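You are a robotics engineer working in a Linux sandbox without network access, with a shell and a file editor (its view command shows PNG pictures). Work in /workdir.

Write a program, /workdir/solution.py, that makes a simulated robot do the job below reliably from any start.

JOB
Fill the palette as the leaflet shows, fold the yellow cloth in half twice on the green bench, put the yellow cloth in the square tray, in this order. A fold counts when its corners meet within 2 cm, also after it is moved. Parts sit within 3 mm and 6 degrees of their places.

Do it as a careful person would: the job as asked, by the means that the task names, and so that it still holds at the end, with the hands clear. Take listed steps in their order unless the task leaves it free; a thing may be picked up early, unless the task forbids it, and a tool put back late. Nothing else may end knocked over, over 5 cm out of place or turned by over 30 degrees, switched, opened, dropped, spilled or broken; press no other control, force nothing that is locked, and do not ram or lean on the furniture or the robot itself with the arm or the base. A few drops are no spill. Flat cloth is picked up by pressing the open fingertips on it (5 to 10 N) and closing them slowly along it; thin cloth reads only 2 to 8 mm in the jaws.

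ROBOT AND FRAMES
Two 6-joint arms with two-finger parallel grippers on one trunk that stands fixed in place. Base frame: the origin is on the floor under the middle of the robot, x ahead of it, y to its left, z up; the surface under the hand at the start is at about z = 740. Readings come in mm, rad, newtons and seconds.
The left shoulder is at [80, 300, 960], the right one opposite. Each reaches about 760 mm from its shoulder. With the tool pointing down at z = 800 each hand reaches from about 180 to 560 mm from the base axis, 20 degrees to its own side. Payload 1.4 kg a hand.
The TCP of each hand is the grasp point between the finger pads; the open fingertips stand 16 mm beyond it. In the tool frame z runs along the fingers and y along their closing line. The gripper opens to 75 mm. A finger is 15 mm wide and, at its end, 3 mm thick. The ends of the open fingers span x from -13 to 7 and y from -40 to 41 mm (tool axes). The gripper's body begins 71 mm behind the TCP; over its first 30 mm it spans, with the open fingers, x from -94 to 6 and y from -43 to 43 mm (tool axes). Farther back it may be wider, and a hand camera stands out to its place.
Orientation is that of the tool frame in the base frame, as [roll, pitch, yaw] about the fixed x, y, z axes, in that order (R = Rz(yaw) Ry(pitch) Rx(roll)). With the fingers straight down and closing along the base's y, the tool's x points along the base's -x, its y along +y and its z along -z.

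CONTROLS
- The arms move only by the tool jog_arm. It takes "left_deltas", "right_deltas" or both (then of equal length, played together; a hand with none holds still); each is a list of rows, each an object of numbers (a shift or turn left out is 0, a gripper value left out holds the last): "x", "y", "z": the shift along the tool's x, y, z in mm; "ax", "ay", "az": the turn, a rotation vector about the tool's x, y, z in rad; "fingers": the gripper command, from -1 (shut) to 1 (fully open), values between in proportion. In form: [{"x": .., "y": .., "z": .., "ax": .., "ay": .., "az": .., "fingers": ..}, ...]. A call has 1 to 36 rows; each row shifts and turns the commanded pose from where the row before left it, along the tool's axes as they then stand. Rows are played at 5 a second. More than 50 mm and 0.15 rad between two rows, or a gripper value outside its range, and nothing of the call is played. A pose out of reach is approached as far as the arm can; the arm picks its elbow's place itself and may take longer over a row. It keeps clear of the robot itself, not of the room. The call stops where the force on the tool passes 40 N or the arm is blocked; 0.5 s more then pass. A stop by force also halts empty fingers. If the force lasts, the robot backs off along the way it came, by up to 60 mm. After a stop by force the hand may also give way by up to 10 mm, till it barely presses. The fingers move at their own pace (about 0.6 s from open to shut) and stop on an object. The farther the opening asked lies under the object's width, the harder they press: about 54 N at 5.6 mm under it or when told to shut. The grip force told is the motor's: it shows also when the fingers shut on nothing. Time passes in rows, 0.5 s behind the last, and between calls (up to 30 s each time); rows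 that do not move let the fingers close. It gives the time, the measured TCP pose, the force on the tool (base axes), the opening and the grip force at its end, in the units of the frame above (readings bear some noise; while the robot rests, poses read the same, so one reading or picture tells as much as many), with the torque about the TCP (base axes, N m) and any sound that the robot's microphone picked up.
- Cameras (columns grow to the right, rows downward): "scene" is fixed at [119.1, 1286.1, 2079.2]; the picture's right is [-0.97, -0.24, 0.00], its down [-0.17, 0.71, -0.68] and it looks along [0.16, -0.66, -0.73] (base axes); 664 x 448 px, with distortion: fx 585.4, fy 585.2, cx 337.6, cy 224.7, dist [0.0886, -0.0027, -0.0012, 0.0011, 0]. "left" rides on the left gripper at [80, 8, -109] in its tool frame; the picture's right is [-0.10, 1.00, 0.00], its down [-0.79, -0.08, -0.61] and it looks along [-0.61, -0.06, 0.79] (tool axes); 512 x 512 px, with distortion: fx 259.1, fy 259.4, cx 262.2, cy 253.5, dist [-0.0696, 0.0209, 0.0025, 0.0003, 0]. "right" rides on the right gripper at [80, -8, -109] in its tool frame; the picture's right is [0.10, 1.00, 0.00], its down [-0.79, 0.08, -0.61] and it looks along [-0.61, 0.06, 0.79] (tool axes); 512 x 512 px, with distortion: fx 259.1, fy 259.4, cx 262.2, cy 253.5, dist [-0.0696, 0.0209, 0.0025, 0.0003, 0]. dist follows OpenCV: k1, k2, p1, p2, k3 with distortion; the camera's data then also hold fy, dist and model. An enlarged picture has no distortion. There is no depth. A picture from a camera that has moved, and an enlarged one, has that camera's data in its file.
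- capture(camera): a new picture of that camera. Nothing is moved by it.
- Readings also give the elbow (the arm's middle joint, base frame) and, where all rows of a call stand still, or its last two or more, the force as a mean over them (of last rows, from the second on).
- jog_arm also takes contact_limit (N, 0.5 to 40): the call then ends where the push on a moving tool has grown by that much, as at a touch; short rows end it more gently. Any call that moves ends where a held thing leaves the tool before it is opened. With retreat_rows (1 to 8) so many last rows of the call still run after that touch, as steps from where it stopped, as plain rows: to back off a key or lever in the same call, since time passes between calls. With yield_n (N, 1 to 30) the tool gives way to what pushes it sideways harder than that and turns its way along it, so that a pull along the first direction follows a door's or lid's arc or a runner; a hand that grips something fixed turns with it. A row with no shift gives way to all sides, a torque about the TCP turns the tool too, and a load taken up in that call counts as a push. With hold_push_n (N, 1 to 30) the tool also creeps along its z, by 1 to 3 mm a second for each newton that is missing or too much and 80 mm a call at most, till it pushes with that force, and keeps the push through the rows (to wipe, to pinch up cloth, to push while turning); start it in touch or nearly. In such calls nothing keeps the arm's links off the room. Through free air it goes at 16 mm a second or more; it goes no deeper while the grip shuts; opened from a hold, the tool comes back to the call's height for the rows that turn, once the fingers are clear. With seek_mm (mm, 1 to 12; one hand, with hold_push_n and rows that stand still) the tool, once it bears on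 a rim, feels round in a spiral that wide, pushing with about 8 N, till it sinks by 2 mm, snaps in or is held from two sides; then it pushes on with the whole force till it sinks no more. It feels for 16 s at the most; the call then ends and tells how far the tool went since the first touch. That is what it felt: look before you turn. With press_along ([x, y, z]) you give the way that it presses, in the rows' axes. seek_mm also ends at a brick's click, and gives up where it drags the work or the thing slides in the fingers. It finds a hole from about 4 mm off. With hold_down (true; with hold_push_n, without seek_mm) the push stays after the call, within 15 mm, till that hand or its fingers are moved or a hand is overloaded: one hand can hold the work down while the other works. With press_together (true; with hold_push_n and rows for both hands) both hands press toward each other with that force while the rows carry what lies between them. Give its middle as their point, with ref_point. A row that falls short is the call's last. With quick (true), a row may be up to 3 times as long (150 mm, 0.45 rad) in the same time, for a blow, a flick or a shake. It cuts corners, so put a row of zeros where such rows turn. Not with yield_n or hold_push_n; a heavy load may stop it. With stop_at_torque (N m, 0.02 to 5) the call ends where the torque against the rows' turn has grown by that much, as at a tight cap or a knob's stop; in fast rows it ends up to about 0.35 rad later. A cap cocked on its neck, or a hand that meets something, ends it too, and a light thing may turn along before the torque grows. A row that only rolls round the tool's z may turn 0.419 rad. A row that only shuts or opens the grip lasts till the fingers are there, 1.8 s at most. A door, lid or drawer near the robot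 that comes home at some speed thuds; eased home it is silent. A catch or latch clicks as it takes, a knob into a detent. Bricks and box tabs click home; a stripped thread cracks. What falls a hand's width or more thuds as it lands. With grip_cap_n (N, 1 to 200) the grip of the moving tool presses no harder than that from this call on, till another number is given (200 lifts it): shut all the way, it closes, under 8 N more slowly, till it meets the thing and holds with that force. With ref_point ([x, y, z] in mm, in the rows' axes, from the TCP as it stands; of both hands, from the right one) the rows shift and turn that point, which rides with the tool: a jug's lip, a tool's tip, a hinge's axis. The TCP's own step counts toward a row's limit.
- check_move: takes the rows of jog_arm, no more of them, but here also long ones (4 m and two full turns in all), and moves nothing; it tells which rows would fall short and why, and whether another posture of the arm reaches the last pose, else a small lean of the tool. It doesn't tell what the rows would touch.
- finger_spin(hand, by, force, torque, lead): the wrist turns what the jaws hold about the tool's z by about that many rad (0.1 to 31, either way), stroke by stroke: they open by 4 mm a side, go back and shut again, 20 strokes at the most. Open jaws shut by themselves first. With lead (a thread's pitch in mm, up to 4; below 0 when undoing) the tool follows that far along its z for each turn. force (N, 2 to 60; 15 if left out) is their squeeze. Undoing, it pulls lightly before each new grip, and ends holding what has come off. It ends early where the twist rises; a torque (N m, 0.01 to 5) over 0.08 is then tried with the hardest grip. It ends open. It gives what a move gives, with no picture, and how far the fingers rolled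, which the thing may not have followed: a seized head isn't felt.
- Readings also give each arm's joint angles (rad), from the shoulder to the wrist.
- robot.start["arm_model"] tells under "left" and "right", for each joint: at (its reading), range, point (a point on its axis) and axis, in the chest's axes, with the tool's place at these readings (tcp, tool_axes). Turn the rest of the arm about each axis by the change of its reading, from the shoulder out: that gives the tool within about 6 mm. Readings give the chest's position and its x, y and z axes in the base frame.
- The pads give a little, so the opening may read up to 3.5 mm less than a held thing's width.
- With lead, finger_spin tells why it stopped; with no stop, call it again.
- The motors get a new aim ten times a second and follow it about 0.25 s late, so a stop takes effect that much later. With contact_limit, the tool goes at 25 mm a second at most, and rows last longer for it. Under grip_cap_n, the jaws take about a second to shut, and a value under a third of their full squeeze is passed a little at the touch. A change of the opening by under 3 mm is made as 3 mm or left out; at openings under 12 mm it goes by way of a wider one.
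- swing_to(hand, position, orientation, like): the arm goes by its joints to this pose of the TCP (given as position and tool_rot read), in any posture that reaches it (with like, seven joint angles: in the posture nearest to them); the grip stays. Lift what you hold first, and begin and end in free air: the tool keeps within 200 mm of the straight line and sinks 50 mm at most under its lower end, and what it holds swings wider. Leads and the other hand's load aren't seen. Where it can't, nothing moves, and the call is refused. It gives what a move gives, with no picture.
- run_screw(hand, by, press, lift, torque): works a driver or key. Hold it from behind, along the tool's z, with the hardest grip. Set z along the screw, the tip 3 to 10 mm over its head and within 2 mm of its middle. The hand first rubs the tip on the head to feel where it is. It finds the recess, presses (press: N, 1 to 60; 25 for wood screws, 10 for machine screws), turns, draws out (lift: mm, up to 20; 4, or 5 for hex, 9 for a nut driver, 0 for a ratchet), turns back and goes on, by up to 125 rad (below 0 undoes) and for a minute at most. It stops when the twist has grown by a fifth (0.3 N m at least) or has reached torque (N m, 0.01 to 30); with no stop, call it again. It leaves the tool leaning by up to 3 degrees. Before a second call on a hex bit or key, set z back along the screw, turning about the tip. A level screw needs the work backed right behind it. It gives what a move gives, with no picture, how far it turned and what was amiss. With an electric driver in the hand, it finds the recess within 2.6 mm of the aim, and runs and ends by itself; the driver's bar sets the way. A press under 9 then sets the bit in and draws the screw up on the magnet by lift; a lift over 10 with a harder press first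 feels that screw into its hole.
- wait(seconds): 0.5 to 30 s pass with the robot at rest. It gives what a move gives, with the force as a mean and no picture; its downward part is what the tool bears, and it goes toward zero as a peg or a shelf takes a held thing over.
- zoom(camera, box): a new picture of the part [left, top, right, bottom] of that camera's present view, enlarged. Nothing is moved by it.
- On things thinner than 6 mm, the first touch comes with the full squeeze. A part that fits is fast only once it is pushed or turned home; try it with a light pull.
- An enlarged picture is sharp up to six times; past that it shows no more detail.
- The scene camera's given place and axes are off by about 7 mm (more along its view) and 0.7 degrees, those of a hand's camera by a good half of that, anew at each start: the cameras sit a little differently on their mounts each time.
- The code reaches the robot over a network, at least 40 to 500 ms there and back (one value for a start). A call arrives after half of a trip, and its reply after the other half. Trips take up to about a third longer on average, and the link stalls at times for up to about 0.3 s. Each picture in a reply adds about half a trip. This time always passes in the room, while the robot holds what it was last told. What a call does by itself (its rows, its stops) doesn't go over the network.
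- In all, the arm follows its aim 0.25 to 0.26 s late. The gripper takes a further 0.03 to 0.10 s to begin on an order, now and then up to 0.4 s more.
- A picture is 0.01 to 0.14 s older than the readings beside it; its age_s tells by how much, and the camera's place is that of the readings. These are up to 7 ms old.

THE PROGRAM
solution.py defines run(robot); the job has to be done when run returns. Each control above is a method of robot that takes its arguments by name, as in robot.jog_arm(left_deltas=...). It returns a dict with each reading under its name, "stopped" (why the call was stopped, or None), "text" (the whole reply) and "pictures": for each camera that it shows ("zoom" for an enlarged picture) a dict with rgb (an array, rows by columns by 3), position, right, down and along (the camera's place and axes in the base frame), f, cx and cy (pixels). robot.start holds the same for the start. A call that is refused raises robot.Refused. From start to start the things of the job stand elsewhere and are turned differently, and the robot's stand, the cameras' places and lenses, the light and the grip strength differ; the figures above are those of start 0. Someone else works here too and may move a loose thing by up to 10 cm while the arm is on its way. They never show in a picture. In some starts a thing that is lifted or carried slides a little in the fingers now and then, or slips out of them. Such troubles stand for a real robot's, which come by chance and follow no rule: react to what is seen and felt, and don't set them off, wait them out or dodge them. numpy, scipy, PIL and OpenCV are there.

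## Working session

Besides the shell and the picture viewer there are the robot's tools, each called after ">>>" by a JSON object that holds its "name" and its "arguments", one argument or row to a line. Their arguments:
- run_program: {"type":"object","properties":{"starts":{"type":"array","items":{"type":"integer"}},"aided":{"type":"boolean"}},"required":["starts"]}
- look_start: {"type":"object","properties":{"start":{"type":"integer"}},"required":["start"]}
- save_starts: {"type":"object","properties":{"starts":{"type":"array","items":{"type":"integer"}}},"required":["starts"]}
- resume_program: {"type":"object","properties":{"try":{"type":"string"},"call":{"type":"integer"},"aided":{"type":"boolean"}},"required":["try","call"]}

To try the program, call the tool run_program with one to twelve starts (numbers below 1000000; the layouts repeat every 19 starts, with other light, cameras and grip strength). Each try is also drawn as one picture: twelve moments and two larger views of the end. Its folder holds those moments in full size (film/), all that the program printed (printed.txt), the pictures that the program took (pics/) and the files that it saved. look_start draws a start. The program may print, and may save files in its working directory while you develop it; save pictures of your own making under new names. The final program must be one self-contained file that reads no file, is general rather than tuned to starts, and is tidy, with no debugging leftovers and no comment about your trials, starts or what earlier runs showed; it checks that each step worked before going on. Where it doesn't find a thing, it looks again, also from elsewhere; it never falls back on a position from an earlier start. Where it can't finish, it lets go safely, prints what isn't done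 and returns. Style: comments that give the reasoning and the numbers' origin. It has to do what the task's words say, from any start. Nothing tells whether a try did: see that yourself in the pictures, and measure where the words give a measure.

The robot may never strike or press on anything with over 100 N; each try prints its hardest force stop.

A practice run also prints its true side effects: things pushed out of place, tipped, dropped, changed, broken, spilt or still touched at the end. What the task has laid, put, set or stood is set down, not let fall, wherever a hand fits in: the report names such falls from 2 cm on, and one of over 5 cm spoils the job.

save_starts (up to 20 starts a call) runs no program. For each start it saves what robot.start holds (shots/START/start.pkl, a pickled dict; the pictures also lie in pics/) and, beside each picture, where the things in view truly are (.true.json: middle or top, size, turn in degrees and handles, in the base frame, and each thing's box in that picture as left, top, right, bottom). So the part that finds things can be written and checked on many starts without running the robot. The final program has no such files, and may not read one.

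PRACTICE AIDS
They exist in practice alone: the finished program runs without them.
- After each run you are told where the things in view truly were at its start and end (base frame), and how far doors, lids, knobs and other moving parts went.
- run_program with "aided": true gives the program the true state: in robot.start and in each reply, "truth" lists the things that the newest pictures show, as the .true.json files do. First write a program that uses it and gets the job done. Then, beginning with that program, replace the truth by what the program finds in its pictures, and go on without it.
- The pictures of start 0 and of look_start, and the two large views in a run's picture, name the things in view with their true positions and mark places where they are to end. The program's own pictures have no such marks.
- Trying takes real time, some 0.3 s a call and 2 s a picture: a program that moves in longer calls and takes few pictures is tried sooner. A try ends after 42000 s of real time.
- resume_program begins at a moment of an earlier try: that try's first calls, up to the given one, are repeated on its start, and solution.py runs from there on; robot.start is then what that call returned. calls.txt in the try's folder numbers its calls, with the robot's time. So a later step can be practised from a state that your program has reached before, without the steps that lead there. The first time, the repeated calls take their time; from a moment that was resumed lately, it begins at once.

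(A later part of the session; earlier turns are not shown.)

>>> {"name": "run_program", "arguments": {
  "starts": [0,6,9,7,2,10,4,13,25,14,17,28],
  "aided": true
}}

```text
start 0: the program ran to its end; ended at 579 s after 422 calls; force stops 0; side effects: quay tray was pushed out of place; picture: runs/049_start0/film.png
truly, at the start (base frame, mm): china palette middle [254.0, 324.0, 748.0], turned -87.0 degrees; yellow paint pan middle [501.0, 333.0, 749.0], turned 176.0 degrees; orange paint pan middle [309.0, 170.0, 749.0], turned 100.0 degrees; red paint pan middle [450.0, 298.0, 758.0], turned 0.0 degrees; purple paint pan middle [443.0, 368.0, 758.0], turned 105.0 degrees; blue paint pan middle [463.0, 200.0, 755.0], turned -171.0 degrees; green paint pan middle [395.0, 299.0, 758.0], turned 86.0 degrees; brown paint pan middle [467.0, 443.0, 758.0], turned 19.0 degrees; black paint pan middle [366.0, 158.0, 749.0], turned -22.0 degrees; yellow cloth middle [393.0, 13.0, 759.0], its own corners [[321.0, 6.0, 741.0], [405.0, -57.0, 741.0], [456.0, -59.0, 741.0], [457.0, 156.0, 741.0]], 27% lying open; green bench top [550.0, 250.0, 740.0], turned -90.0 degrees; square tray top [305.0, -291.0, 745.0], turned -82.0 degrees; pan board middle [415.0, 330.0, 744.0], turned -90.0 degrees; square tray middle [305.0, -291.0, 755.0], turned -82.0 degrees
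truly, at the end (base frame, mm): china palette middle [254.0, 324.0, 748.0], turned -87.0 degrees; yellow paint pan middle [501.0, 333.0, 749.0], turned 176.0 degrees; orange paint pan middle [274.0, 383.0, 765.0], turned 90.0 degrees; red paint pan middle [450.0, 298.0, 758.0], turned 0.0 degrees; purple paint pan middle [443.0, 368.0, 758.0], turned 105.0 degrees; blue paint pan middle [278.0, 343.0, 765.0], turned -93.0 degrees; green paint pan middle [395.0, 299.0, 758.0], turned 86.0 degrees; brown paint pan middle [467.0, 443.0, 758.0], turned 19.0 degrees; black paint pan middle [284.0, 301.0, 765.0], turned 95.0 degrees; yellow cloth middle [336.0, 18.0, 756.0], its own corners [[484.0, 58.0, 753.0], [286.0, -111.0, 741.0], [321.0, 10.0, 741.0], [300.0, 177.0, 756.0]], 35% lying open; green bench top [550.0, 250.0, 740.0], turned -90.0 degrees; pan board middle [415.0, 330.0, 744.0], turned -90.0 degrees; square tray middle [366.0, -311.0, 755.0], turned -90.0 degrees
rounds 2 fold1 [13, 33] call 175 642
not flat
real 2146 579.0

start 6: the program ran to its end; ended at 319 s after 221 calls; force stops 0; side effects: quay tray was pushed out of place; picture: runs/049_start6/film.png
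truly, at the start (base frame, mm): china palette middle [308.0, 319.0, 748.0], turned -83.0 degrees; yellow paint pan middle [583.0, 380.0, 749.0], turned 164.0 degrees; orange paint pan middle [419.0, 216.0, 749.0], turned -5.0 degrees; red paint pan middle [509.0, 373.0, 758.0], turned 118.0 degrees; purple paint pan middle [517.0, 426.0, 758.0], turned -71.0 degrees; blue paint pan middle [560.0, 216.0, 749.0], turned -49.0 degrees; green paint pan middle [430.0, 411.0, 758.0], turned 0.0 degrees; brown paint pan middle [503.0, 499.0, 758.0], turned 125.0 degrees; black paint pan middle [433.0, 314.0, 758.0], turned 170.0 degrees; yellow cloth middle [404.0, 81.0, 760.0], its own corners [[336.0, 107.0, 741.0], [390.0, 15.0, 741.0], [444.0, -7.0, 741.0], [530.0, 174.0, 741.0]], 25% lying open; green bench top [600.0, 300.0, 740.0], turned -90.0 degrees; square tray top [339.0, -134.0, 745.0], turned -94.0 degrees; square tray middle [339.0, -134.0, 755.0], turned -94.0 degrees; pan board middle [465.0, 380.0, 744.0], turned -90.0 degrees
truly, at the end (base frame, mm): china palette middle [308.0, 319.0, 748.0], turned -83.0 degrees; yellow paint pan middle [583.0, 380.0, 749.0], turned 164.0 degrees; orange paint pan middle [419.0, 216.0, 749.0], turned -5.0 degrees; red paint pan middle [509.0, 373.0, 758.0], turned 118.0 degrees; purple paint pan middle [517.0, 426.0, 758.0], turned -71.0 degrees; blue paint pan middle [560.0, 216.0, 749.0], turned -49.0 degrees; green paint pan middle [430.0, 411.0, 758.0], turned 0.0 degrees; brown paint pan middle [503.0, 499.0, 758.0], turned 125.0 degrees; black paint pan middle [433.0, 314.0, 758.0], turned 170.0 degrees; yellow cloth middle [360.0, 98.0, 749.0], its own corners [[293.0, 168.0, 746.0], [339.0, 133.0, 744.0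], [314.0, 150.0, 788.0], [286.0, 161.0, 749.0]], 23% lying open; green bench top [600.0, 300.0, 740.0], turned -90.0 degrees; square tray top [370.0, -311.0, 745.0], turned -90.0 degrees; pan board middle [465.0, 380.0, 744.0], turned -90.0 degrees; square tray middle [370.0, -311.0, 755.0], turned -90.0 degrees
rounds 2 fold1 [10, 11] call 157 751
fold2 60 True call 221 1113
real 1113 318.4

start 9: the program ran to its end; ended at 347 s after 264 calls; force stops 0; side effects: quay tray was pushed out of place; picture: runs/049_start9/film.png
truly, at the start (base frame, mm): china palette middle [354.0, 339.0, 748.0], turned -90.0 degrees; yellow paint pan middle [645.0, 393.0, 749.0], turned -19.0 degrees; orange paint pan middle [433.0, 200.0, 749.0], turned -57.0 degrees; red paint pan middle [541.0, 381.0, 758.0], turned -19.0 degrees; purple paint pan middle [480.0, 474.0, 758.0], turned -90.0 degrees; blue paint pan middle [550.0, 285.0, 758.0], turned -90.0 degrees; green paint pan middle [502.0, 204.0, 749.0], turned -137.0 degrees; brown paint pan middle [569.0, 480.0, 758.0], turned -53.0 degrees; black paint pan middle [480.0, 348.0, 758.0], turned -90.0 degrees; yellow cloth middle [432.0, 95.0, 759.0], its own corners [[364.0, 108.0, 741.0], [425.0, 18.0, 741.0], [474.0, 13.0, 741.0], [548.0, 186.0, 743.0]], 24% lying open; green bench top [650.0, 300.0, 740.0], turned -90.0 degrees; square tray top [395.0, -236.0, 745.0], turned -99.0 degrees; pan board middle [515.0, 380.0, 744.0], turned -90.0 degrees; square tray middle [395.0, -236.0, 755.0], turned -99.0 degrees
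truly, at the end (base frame, mm): china palette middle [354.0, 339.0, 748.0], turned -90.0 degrees; yellow paint pan middle [645.0, 393.0, 749.0], turned -19.0 degrees; orange paint pan middle [379.0, 396.0, 765.0], turned -90.0 degrees; red paint pan middle [541.0, 381.0, 758.0], turned -19.0 degrees; purple paint pan middle [480.0, 474.0, 758.0], turned -90.0 degrees; blue paint pan middle [550.0, 285.0, 758.0], turned -90.0 degrees; green paint pan middle [383.0, 350.0, 765.0], turned -95.0 degrees; brown paint pan middle [569.0, 480.0, 758.0], turned -53.0 degrees; black paint pan middle [480.0, 348.0, 758.0], turned -90.0 degrees; yellow cloth middle [374.0, -313.0, 749.0], its own corners [[297.0, -236.0, 760.0], [316.0, -232.0, 758.0], [308.0, -251.0, 760.0], [304.0, -231.0, 758.0]], 26% lying open; green bench top [650.0, 300.0, 740.0], turned -90.0 degrees; square tray top [376.0, -305.0, 745.0], turned -90.0 degrees; square tray middle [376.0, -305.0, 755.0], turned -90.0 degrees; pan board middle [515.0, 380.0, 744.0], turned -90.0 degrees
rounds 2 fold1 [6, 10] call 170 683
fold2 25 True call 236 1040
tray 21 call 255 1199
real 1212 346.4

start 7: the program ran to its end; ended at 595 s after 355 calls; force stops 0; side effects: quay tray was pushed out of place; picture: runs/049_start7/film.png
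truly, at the start (base frame, mm): china palette middle [255.0, 320.0, 748.0], turned -90.0 degrees; yellow paint pan middle [425.0, 325.0, 758.0], turned -51.0 degrees; orange paint pan middle [317.0, 171.0, 749.0], turned -30.0 degrees; red paint pan middle [441.0, 168.0, 749.0], turned -30.0 degrees; purple paint pan middle [347.0, 429.0, 758.0], turned 177.0 degrees; blue paint pan middle [531.0, 336.0, 749.0], turned 86.0 degrees; green paint pan middle [367.0, 355.0, 758.0], turned 16.0 degrees; brown paint pan middle [484.0, 436.0, 758.0], turned -150.0 degrees; black paint pan middle [384.0, 149.0, 749.0], turned -83.0 degrees; yellow cloth middle [395.0, 17.0, 760.0], its own corners [[338.0, 48.0, 741.0], [375.0, -58.0, 741.0], [427.0, -63.0, 742.0], [515.0, 122.0, 741.0]], 28% lying open; green bench top [550.0, 250.0, 740.0], turned -90.0 degrees; square tray top [301.0, -227.0, 745.0], turned -81.0 degrees; square tray middle [301.0, -227.0, 755.0], turned -81.0 degrees; pan board middle [413.0, 334.0, 744.0], turned -91.0 degrees
truly, at the end (base frame, mm): china palette middle [255.0, 320.0, 748.0], turned -90.0 degrees; yellow paint pan middle [425.0, 325.0, 758.0], turned -51.0 degrees; orange paint pan middle [282.0, 378.0, 765.0], turned -91.0 degrees; red paint pan middle [279.0, 332.0, 765.0], turned -90.0 degrees; purple paint pan middle [347.0, 429.0, 758.0], turned 177.0 degrees; blue paint pan middle [531.0, 336.0, 749.0], turned 86.0 degrees; green paint pan middle [367.0, 355.0, 758.0], turned 16.0 degrees; brown paint pan middle [484.0, 436.0, 758.0], turned -150.0 degrees; black paint pan middle [281.0, 291.0, 765.0], turned -91.0 degrees; yellow cloth middle [366.0, -304.0, 749.0], its own corners [[301.0, -222.0, 748.0], [310.0,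 -209.0, 755.0], [296.0, -248.0, 758.0], [300.0, -220.0, 746.0]], 26% lying open; green bench top [550.0, 250.0, 740.0], turned -90.0 degrees; square tray top [363.0, -308.0, 745.0], turned -90.0 degrees; square tray middle [363.0, -308.0, 755.0], turned -90.0 degrees; pan board middle [413.0, 334.0, 744.0], turned -91.0 degrees
rounds 4 fold1 [8, 14] call 261 1500
fold2 43 True call 329 1980
tray 42 call 345 2069
real 2078 593.8

start 2: the program ran to its end; ended at 319 s after 235 calls; force stops 0; side effects: quay tray was pushed out of place; picture: runs/049_start2/film.png
truly, at the start (base frame, mm): china palette middle [308.0, 375.0, 748.0], turned -95.0 degrees; yellow paint pan middle [577.0, 383.0, 749.0], turned 132.0 degrees; orange paint pan middle [397.0, 215.0, 749.0], turned -163.0 degrees; red paint pan middle [500.0, 348.0, 758.0], turned 0.0 degrees; purple paint pan middle [479.0, 419.0, 758.0], turned -91.0 degrees; blue paint pan middle [472.0, 226.0, 749.0], turned -121.0 degrees; green paint pan middle [441.0, 356.0, 758.0], turned 65.0 degrees; brown paint pan middle [548.0, 498.0, 754.0], turned 169.0 degrees; black paint pan middle [314.0, 205.0, 749.0], turned 27.0 degrees; yellow cloth middle [431.0, 45.0, 760.0], its own corners [[369.0, 46.0, 741.0], [443.0, -25.0, 741.0], [477.0, -25.0, 741.0], [461.0, 190.0, 741.0]], 28% lying open; green bench top [600.0, 300.0, 740.0], turned -90.0 degrees; square tray top [325.0, -214.0, 745.0], turned -85.0 degrees; square tray middle [325.0, -214.0, 755.0], turned -85.0 degrees; pan board middle [465.0, 380.0, 744.0], turned -90.0 degrees
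truly, at the end (base frame, mm): china palette middle [308.0, 375.0, 748.0], turned -95.0 degrees; yellow paint pan middle [577.0, 383.0, 749.0], turned 132.0 degrees; orange paint pan middle [338.0, 434.0, 765.0], turned -90.0 degrees; red paint pan middle [500.0, 348.0, 758.0], turned 0.0 degrees; purple paint pan middle [479.0, 419.0, 758.0], turned -91.0 degrees; blue paint pan middle [472.0, 226.0, 749.0], turned -121.0 degrees; green paint pan middle [441.0, 356.0, 758.0], turned 65.0 degrees; brown paint pan middle [548.0, 498.0, 754.0], turned 169.0 degrees; black paint pan middle [253.0, 199.0, 749.0], turned 24.0 degrees; yellow cloth middle [357.0, 113.0, 747.0], its own corners [[292.0, 178.0, 750.0], [333.0, 142.0, 766.0], [324.0, 127.0, 781.0], [293.0, 163.0, 758.0]], 24% lying open; green bench top [600.0, 300.0, 740.0], turned -90.0 degrees; square tray top [364.0, -311.0, 745.0], turned -91.0 degrees; pan board middle [465.0, 380.0, 744.0], turned -90.0 degrees; square tray middle [364.0, -311.0, 755.0], turned -91.0 degrees; palette leaflet middle [785.0, 270.0, 873.0], turned -69.0 degrees
rounds 2 fold1 [14, 18] call 168 731
fold2 68 True call 235 1182
real 1182 318.3

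start 10: the program ran to its end; ended at 349 s after 270 calls; force stops 0; side effects: quay tray was pushed out of place; picture: runs/049_start10/film.png
truly, at the start (base frame, mm): china palette middle [360.0, 318.0, 748.0], turned -90.0 degrees; yellow paint pan middle [613.0, 333.0, 753.0], turned -176.0 degrees; orange paint pan middle [447.0, 168.0, 749.0], turned -30.0 degrees; red paint pan middle [640.0, 296.0, 749.0], turned 178.0 degrees; purple paint pan middle [573.0, 380.0, 758.0], turned 86.0 degrees; blue paint pan middle [591.0, 165.0, 749.0], turned -60.0 degrees; green paint pan middle [516.0, 146.0, 749.0], turned 19.0 degrees; brown paint pan middle [479.0, 460.0, 755.0], turned 32.0 degrees; black paint pan middle [474.0, 332.0, 758.0], turned -102.0 degrees; yellow cloth middle [508.0, -8.0, 766.0], its own corners [[425.0, -3.0, 741.0], [488.0, -82.0, 741.0], [539.0, -84.0, 741.0], [587.0, 113.0, 741.0]], 24% lying open; green bench top [650.0, 250.0, 740.0], turned -90.0 degrees; square tray top [422.0, -273.0, 745.0], turned -86.0 degrees; square tray middle [422.0, -273.0, 755.0], turned -86.0 degrees
truly, at the end (base frame, mm): china palette middle [360.0, 318.0, 748.0], turned -90.0 degrees; yellow paint pan middle [613.0, 333.0, 753.0], turned -176.0 degrees; orange paint pan middle [388.0, 378.0, 765.0], turned -91.0 degrees; red paint pan middle [640.0, 296.0, 749.0], turned 178.0 degrees; purple paint pan middle [573.0, 380.0, 758.0], turned 86.0 degrees; blue paint pan middle [392.0, 329.0, 765.0], turned -97.0 degrees; green paint pan middle [385.0, 286.0, 765.0], turned 90.0 degrees; brown paint pan middle [479.0, 460.0, 755.0], turned 32.0 degrees; black paint pan middle [474.0, 332.0, 758.0], turned -102.0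 degrees; yellow cloth middle [359.0, 106.0, 747.0], its own corners [[287.0, 179.0, 747.0], [316.0, 132.0, 764.0], [328.0, 60.0, 755.0], [289.0, 184.0, 745.0]], 24% lying open; green bench top [650.0, 250.0, 740.0], turned -90.0 degrees; square tray top [382.0, -306.0, 745.0], turned -91.0 degrees; pan board middle [515.0, 330.0, 744.0], turned -90.0 degrees; square tray middle [382.0, -306.0, 755.0], turned -91.0 degrees
rounds 2 fold1 [5, 8] call 206 710
fold2 130 True call 270 1099
real 1099 348.6

start 4: the program ran to its end; ended at 530 s after 380 calls; force stops 0; side effects: quay tray was pushed out of place; picture: runs/049_start4/film.png
truly, at the start (base frame, mm): china palette middle [256.0, 243.0, 748.0], turned -97.0 degrees; yellow paint pan middle [438.0, 207.0, 758.0], turned -149.0 degrees; orange paint pan middle [380.0, 185.0, 758.0], turned -90.0 degrees; red paint pan middle [449.0, 107.0, 749.0], turned -100.0 degrees; purple paint pan middle [349.0, 408.0, 756.0], turned 135.0 degrees; blue paint pan middle [530.0, 308.0, 749.0], turned -5.0 degrees; green paint pan middle [380.0, 311.0, 758.0], turned 0.0 degrees; brown paint pan middle [406.0, 375.0, 758.0], turned 38.0 degrees; black paint pan middle [384.0, 113.0, 749.0], turned -75.0 degrees; yellow cloth middle [333.0, -68.0, 763.0], its own corners [[260.0, -47.0, 741.0], [304.0, -156.0, 741.0], [362.0, -157.0, 741.0], [400.0, 37.0, 742.0]], 24% lying open; green bench top [550.0, 200.0, 740.0], turned -90.0 degrees; square tray top [307.0, -304.0, 745.0], turned -88.0 degrees; pan board middle [415.0, 280.0, 744.0], turned -90.0 degrees; square tray middle [307.0, -304.0, 755.0], turned -88.0 degrees
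truly, at the end (base frame, mm): china palette middle [256.0, 243.0, 748.0], turned -97.0 degrees; yellow paint pan middle [438.0, 207.0, 758.0], turned -149.0 degrees; orange paint pan middle [380.0, 185.0, 758.0], turned -90.0 degrees; red paint pan middle [293.0, 300.0, 765.0], turned -90.0 degrees; purple paint pan middle [349.0, 408.0, 756.0], turned 135.0 degrees; blue paint pan middle [530.0, 308.0, 749.0], turned -5.0 degrees; green paint pan middle [380.0, 311.0, 758.0], turned 0.0 degrees; black paint pan middle [283.0, 257.0, 765.0], turned -90.0 degrees; yellow cloth middle [362.0, -371.0, 750.0], its own corners [[301.0, -285.0, 746.0], [325.0, -311.0, 752.0], [306.0, -273.0, 749.0], [300.0, -285.0, 749.0]], 26% lying open; green bench top [550.0, 200.0, 740.0], turned -90.0 degrees; square tray top [360.0, -367.0, 745.0], turned -91.0 degrees; square tray middle [360.0, -367.0, 755.0], turned -91.0 degrees; pan board middle [415.0, 280.0, 744.0], turned -90.0 degrees
rounds 2 fold1 [8, 38] call 173 817
rounds 3 fold1 [10, 12] call 279 1436
fold2 38 True call 352 1854
tray 43 call 371 1983
real 1990 529.5

start 13: the program ran to its end; ended at 397 s after 271 calls; force stops 0; side effects: quay tray was pushed out of place; picture: runs/049_start13/film.png
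truly, at the start (base frame, mm): china palette middle [255.0, 420.0, 748.0], turned -90.0 degrees; yellow paint pan middle [546.0, 397.0, 749.0], turned -39.0 degrees; orange paint pan middle [370.0, 258.0, 749.0], turned -64.0 degrees; red paint pan middle [481.0, 353.0, 758.0], turned 84.0 degrees; purple paint pan middle [380.0, 524.0, 758.0], turned -90.0 degrees; blue paint pan middle [437.0, 274.0, 749.0], turned 174.0 degrees; green paint pan middle [389.0, 447.0, 758.0], turned 32.0 degrees; brown paint pan middle [450.0, 524.0, 758.0], turned -90.0 degrees; black paint pan middle [306.0, 261.0, 749.0], turned 117.0 degrees; yellow cloth middle [414.0, 134.0, 762.0], its own corners [[350.0, 165.0, 741.0], [386.0, 59.0, 741.0], [440.0, 40.0, 741.0], [502.0, 245.0, 741.0]], 27% lying open; green bench top [550.0, 350.0, 740.0], turned -90.0 degrees; square tray top [283.0, -150.0, 745.0], turned -87.0 degrees; square tray middle [283.0, -150.0, 755.0], turned -87.0 degrees; pan board middle [415.0, 430.0, 744.0], turned -90.0 degrees
truly, at the end (base frame, mm): china palette middle [255.0, 420.0, 748.0], turned -90.0 degrees; yellow paint pan middle [546.0, 397.0, 749.0], turned -39.0 degrees; orange paint pan middle [370.0, 258.0, 749.0], turned -64.0 degrees; red paint pan middle [481.0, 353.0, 758.0], turned 84.0 degrees; purple paint pan middle [380.0, 524.0, 758.0], turned -90.0 degrees; blue paint pan middle [437.0, 274.0, 749.0], turned 174.0 degrees; green paint pan middle [389.0, 447.0, 758.0], turned 32.0 degrees; brown paint pan middle [450.0, 524.0, 758.0], turned -90.0 degrees; black paint pan middle [306.0, 261.0, 749.0], turned 117.0 degrees; yellow cloth middle [389.0, 60.0, 742.0], its own corners [[538.0, 221.0, 747.0], [550.0, -87.0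, 741.0], [238.0, -97.0, 749.0], [243.0, 196.0, 752.0]], 97% lying open; green bench top [550.0, 350.0, 740.0], turned -90.0 degrees; square tray middle [370.0, -287.0, 755.0], turned -91.0 degrees; pan board middle [415.0, 430.0, 744.0], turned -90.0 degrees
not flat
real 1531 397.4

start 25: the program ran to its end; ended at 314 s after 255 calls; force stops 0; side effects: quay tray was pushed out of place; picture: runs/049_start25/film.png
truly, at the start (base frame, mm): china palette middle [308.0, 319.0, 748.0], turned -83.0 degrees; yellow paint pan middle [583.0, 380.0, 749.0], turned 164.0 degrees; orange paint pan middle [419.0, 216.0, 749.0], turned -5.0 degrees; red paint pan middle [509.0, 373.0, 758.0], turned 118.0 degrees; purple paint pan middle [517.0, 426.0, 758.0], turned -71.0 degrees; blue paint pan middle [560.0, 216.0, 749.0], turned -49.0 degrees; green paint pan middle [430.0, 411.0, 758.0], turned 0.0 degrees; brown paint pan middle [503.0, 499.0, 758.0], turned 125.0 degrees; black paint pan middle [433.0, 314.0, 758.0], turned 170.0 degrees; yellow cloth middle [404.0, 81.0, 760.0], its own corners [[336.0, 107.0, 741.0], [390.0, 15.0, 741.0], [444.0, -7.0, 741.0], [530.0, 174.0, 741.0]], 25% lying open; green bench top [600.0, 300.0, 740.0], turned -90.0 degrees; square tray top [339.0, -134.0, 745.0], turned -94.0 degrees; square tray middle [339.0, -134.0, 755.0], turned -94.0 degrees; pan board middle [465.0, 380.0, 744.0], turned -90.0 degrees
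truly, at the end (base frame, mm): china palette middle [308.0, 319.0, 748.0], turned -83.0 degrees; yellow paint pan middle [583.0, 380.0, 749.0], turned 164.0 degrees; orange paint pan middle [419.0, 216.0, 749.0], turned -5.0 degrees; red paint pan middle [509.0, 373.0, 758.0], turned 118.0 degrees; purple paint pan middle [517.0, 426.0, 758.0], turned -71.0 degrees; blue paint pan middle [560.0, 216.0, 749.0], turned -49.0 degrees; green paint pan middle [430.0, 411.0, 758.0], turned 0.0 degrees; brown paint pan middle [503.0, 499.0, 758.0], turned 125.0 degrees; black paint pan middle [433.0, 314.0, 758.0], turned 170.0 degrees; yellow cloth middle [360.0, -331.0, 750.0], its own corners [[284.0, -262.0, 747.0], [285.0, -256.0, 753.0], [271.0, -281.0, 756.0], [285.0, -260.0, 746.0]], 27% lying open; green bench top [600.0, 300.0, 740.0], turned -90.0 degrees; square tray top [370.0, -311.0, 745.0], turned -90.0 degrees; square tray middle [370.0, -311.0, 755.0], turned -90.0 degrees; pan board middle [465.0, 380.0, 744.0], turned -90.0 degrees
rounds 2 fold1 [10, 15] call 160 613
fold2 20 True call 225 996
tray 29 call 244 1203
real 1217 313.4

start 14: the program ran to its end; ended at 368 s after 271 calls; force stops 0; side effects: quay tray was pushed out of place; picture: runs/049_start14/film.png
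truly, at the start (base frame, mm): china palette middle [305.0, 358.0, 748.0], turned -90.0 degrees; yellow paint pan middle [477.0, 335.0, 758.0], turned -20.0 degrees; orange paint pan middle [409.0, 321.0, 758.0], turned -132.0 degrees; red paint pan middle [595.0, 449.0, 749.0], turned -150.0 degrees; purple paint pan middle [403.0, 521.0, 758.0], turned -8.0 degrees; blue paint pan middle [503.0, 401.0, 758.0], turned 39.0 degrees; green paint pan middle [436.0, 452.0, 758.0], turned -143.0 degrees; brown paint pan middle [500.0, 524.0, 758.0], turned -90.0 degrees; black paint pan middle [434.0, 251.0, 749.0], turned -42.0 degrees; yellow cloth middle [472.0, 133.0, 760.0], its own corners [[409.0, 143.0, 741.0], [489.0, 73.0, 741.0], [540.0, 74.0, 741.0], [497.0, 280.0, 742.0]], 28% lying open; green bench top [600.0, 350.0, 740.0], turned -90.0 degrees; square tray top [352.0, -205.0, 745.0], turned -82.0 degrees; pan board middle [465.0, 430.0, 744.0], turned -90.0 degrees; square tray middle [352.0, -205.0, 755.0], turned -82.0 degrees
truly, at the end (base frame, mm): china palette middle [305.0, 358.0, 748.0], turned -90.0 degrees; yellow paint pan middle [477.0, 335.0, 758.0], turned -20.0 degrees; orange paint pan middle [409.0, 321.0, 758.0], turned -132.0 degrees; red paint pan middle [595.0, 449.0, 749.0], turned -150.0 degrees; purple paint pan middle [403.0, 521.0, 758.0], turned -8.0 degrees; blue paint pan middle [503.0, 401.0, 758.0], turned 39.0 degrees; green paint pan middle [436.0, 452.0, 758.0], turned -143.0 degrees; brown paint pan middle [500.0, 524.0, 758.0], turned -90.0 degrees; black paint pan middle [434.0, 251.0, 749.0], turned -42.0 degrees; yellow cloth middle [358.0, -312.0, 750.0], its own corners [[284.0, -248.0, 748.0], [273.0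, -241.0, 749.0], [279.0, -263.0, 769.0], [282.0, -247.0, 746.0]], 27% lying open; green bench top [600.0, 350.0, 740.0], turned -90.0 degrees; square tray top [371.0, -286.0, 745.0], turned -90.0 degrees; square tray middle [371.0, -286.0, 755.0], turned -90.0 degrees; pan board middle [465.0, 430.0, 744.0], turned -90.0 degrees
rounds 2 fold1 [9, 18] call 177 813
fold2 41 True call 241 1247
tray 30 call 260 1414
real 1428 367.7

start 17: the program ran to its end; ended at 671 s after 495 calls; force stops 0; side effects: quay tray was pushed out of place; quay cloth is still touched; picture: runs/049_start17/film.png
truly, at the start (base frame, mm): china palette middle [309.0, 359.0, 748.0], turned -91.0 degrees; yellow paint pan middle [580.0, 375.0, 749.0], turned -27.0 degrees; orange paint pan middle [412.0, 269.0, 758.0], turned -54.0 degrees; red paint pan middle [497.0, 315.0, 758.0], turned 63.0 degrees; purple paint pan middle [452.0, 475.0, 758.0], turned -3.0 degrees; blue paint pan middle [514.0, 245.0, 754.0], turned -35.0 degrees; green paint pan middle [430.0, 411.0, 758.0], turned 0.0 degrees; brown paint pan middle [518.0, 493.0, 758.0], turned 167.0 degrees; black paint pan middle [412.0, 319.0, 758.0], turned -81.0 degrees; yellow cloth middle [447.0, 95.0, 759.0], its own corners [[380.0, 107.0, 741.0], [446.0, 21.0, 741.0], [498.0, 16.0, 741.0], [501.0, 206.0, 755.0]], 24% lying open; green bench top [600.0, 300.0, 740.0], turned -90.0 degrees; square tray top [351.0, -249.0, 745.0], turned -79.0 degrees; pan board middle [465.0, 380.0, 744.0], turned -90.0 degrees; square tray middle [351.0, -249.0, 755.0], turned -79.0 degrees; palette leaflet middle [754.0, 392.0, 873.0], turned -83.0 degrees
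truly, at the end (base frame, mm): china palette middle [309.0, 359.0, 748.0], turned -91.0 degrees; yellow paint pan middle [580.0, 375.0, 749.0], turned -27.0 degrees; orange paint pan middle [412.0, 269.0, 758.0], turned -54.0 degrees; red paint pan middle [497.0, 315.0, 758.0], turned 63.0 degrees; purple paint pan middle [452.0, 475.0, 758.0], turned -3.0 degrees; blue paint pan middle [514.0, 245.0, 754.0], turned -35.0 degrees; green paint pan middle [430.0, 411.0, 758.0], turned 0.0 degrees; brown paint pan middle [518.0, 493.0, 758.0], turned 167.0 degrees; black paint pan middle [412.0, 319.0, 758.0], turned -81.0 degrees; yellow cloth middle [606.0, 29.0, 923.0], its own corners [[669.0, 173.0, 783.0], [574.0, 163.0, 1047.0], [591.0, -119.0, 1050.0], [618.0, -120.0, 778.0]], 14% lying open; green bench top [600.0, 300.0, 740.0], turned -90.0 degrees; square tray top [368.0, -309.0, 745.0], turned -90.0 degrees; palette leaflet middle [754.0, 392.0, 873.0], turned -83.0 degrees; pan board middle [465.0, 380.0, 744.0], turned -90.0 degrees; square tray middle [368.0, -309.0, 755.0], turned -90.0 degrees
rounds 5 fold1 [5, 41] call 299 1417
EXC KeyboardInterrupt('watchdog time') [('main', 2520), ('spread_and_fold', 2505), ('spread', 2141), ('lay_out', 2073), ('swing', 2066), ('wait', 244), ('g', 2371)]
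real 2305 671.1

start 28: the program ran to its end; ended at 349 s after 232 calls; force stops 0; side effects: quay tray was pushed out of place; picture: runs/049_start28/film.png
truly, at the start (base frame, mm): china palette middle [354.0, 339.0, 748.0], turned -90.0 degrees; yellow paint pan middle [645.0, 393.0, 749.0], turned -19.0 degrees; orange paint pan middle [433.0, 200.0, 749.0], turned -57.0 degrees; red paint pan middle [541.0, 381.0, 758.0], turned -19.0 degrees; purple paint pan middle [480.0, 474.0, 758.0], turned -90.0 degrees; blue paint pan middle [550.0, 285.0, 758.0], turned -90.0 degrees; green paint pan middle [502.0, 204.0, 749.0], turned -137.0 degrees; brown paint pan middle [569.0, 480.0, 758.0], turned -53.0 degrees; black paint pan middle [480.0, 348.0, 758.0], turned -90.0 degrees; yellow cloth middle [432.0, 95.0, 759.0], its own corners [[364.0, 108.0, 741.0], [425.0, 18.0, 741.0], [474.0, 13.0, 741.0], [548.0, 186.0, 743.0]], 24% lying open; green bench top [650.0, 300.0, 740.0], turned -90.0 degrees; square tray top [395.0, -236.0, 745.0], turned -99.0 degrees; pan board middle [515.0, 380.0, 744.0], turned -90.0 degrees; square tray middle [395.0, -236.0, 755.0], turned -99.0 degrees
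truly, at the end (base frame, mm): china palette middle [354.0, 339.0, 748.0], turned -90.0 degrees; yellow paint pan middle [645.0, 393.0, 749.0], turned -19.0 degrees; orange paint pan middle [384.0, 398.0, 765.0], turned -91.0 degrees; red paint pan middle [541.0, 381.0, 758.0], turned -19.0 degrees; purple paint pan middle [480.0, 474.0, 758.0], turned -90.0 degrees; blue paint pan middle [550.0, 285.0, 758.0], turned -90.0 degrees; green paint pan middle [383.0, 352.0, 765.0], turned -90.0 degrees; brown paint pan middle [569.0, 480.0, 758.0], turned -53.0 degrees; black paint pan middle [480.0, 348.0, 758.0], turned -90.0 degrees; yellow cloth middle [351.0, 110.0, 747.0], its own corners [[277.0, 160.0, 746.0], [293.0, 147.0, 748.0], [322.0, 79.0, 754.0], [265.0, 160.0, 755.0]], 23% lying open; green bench top [650.0, 300.0, 740.0], turned -90.0 degrees; square tray top [371.0, -303.0, 745.0], turned -90.0 degrees; pan board middle [515.0, 380.0, 744.0], turned -90.0 degrees; square tray middle [371.0, -303.0, 755.0], turned -90.0 degrees
rounds 2 fold1 [7, 16] call 167 735
fold2 99 True call 232 1200
real 1201 347.8
```

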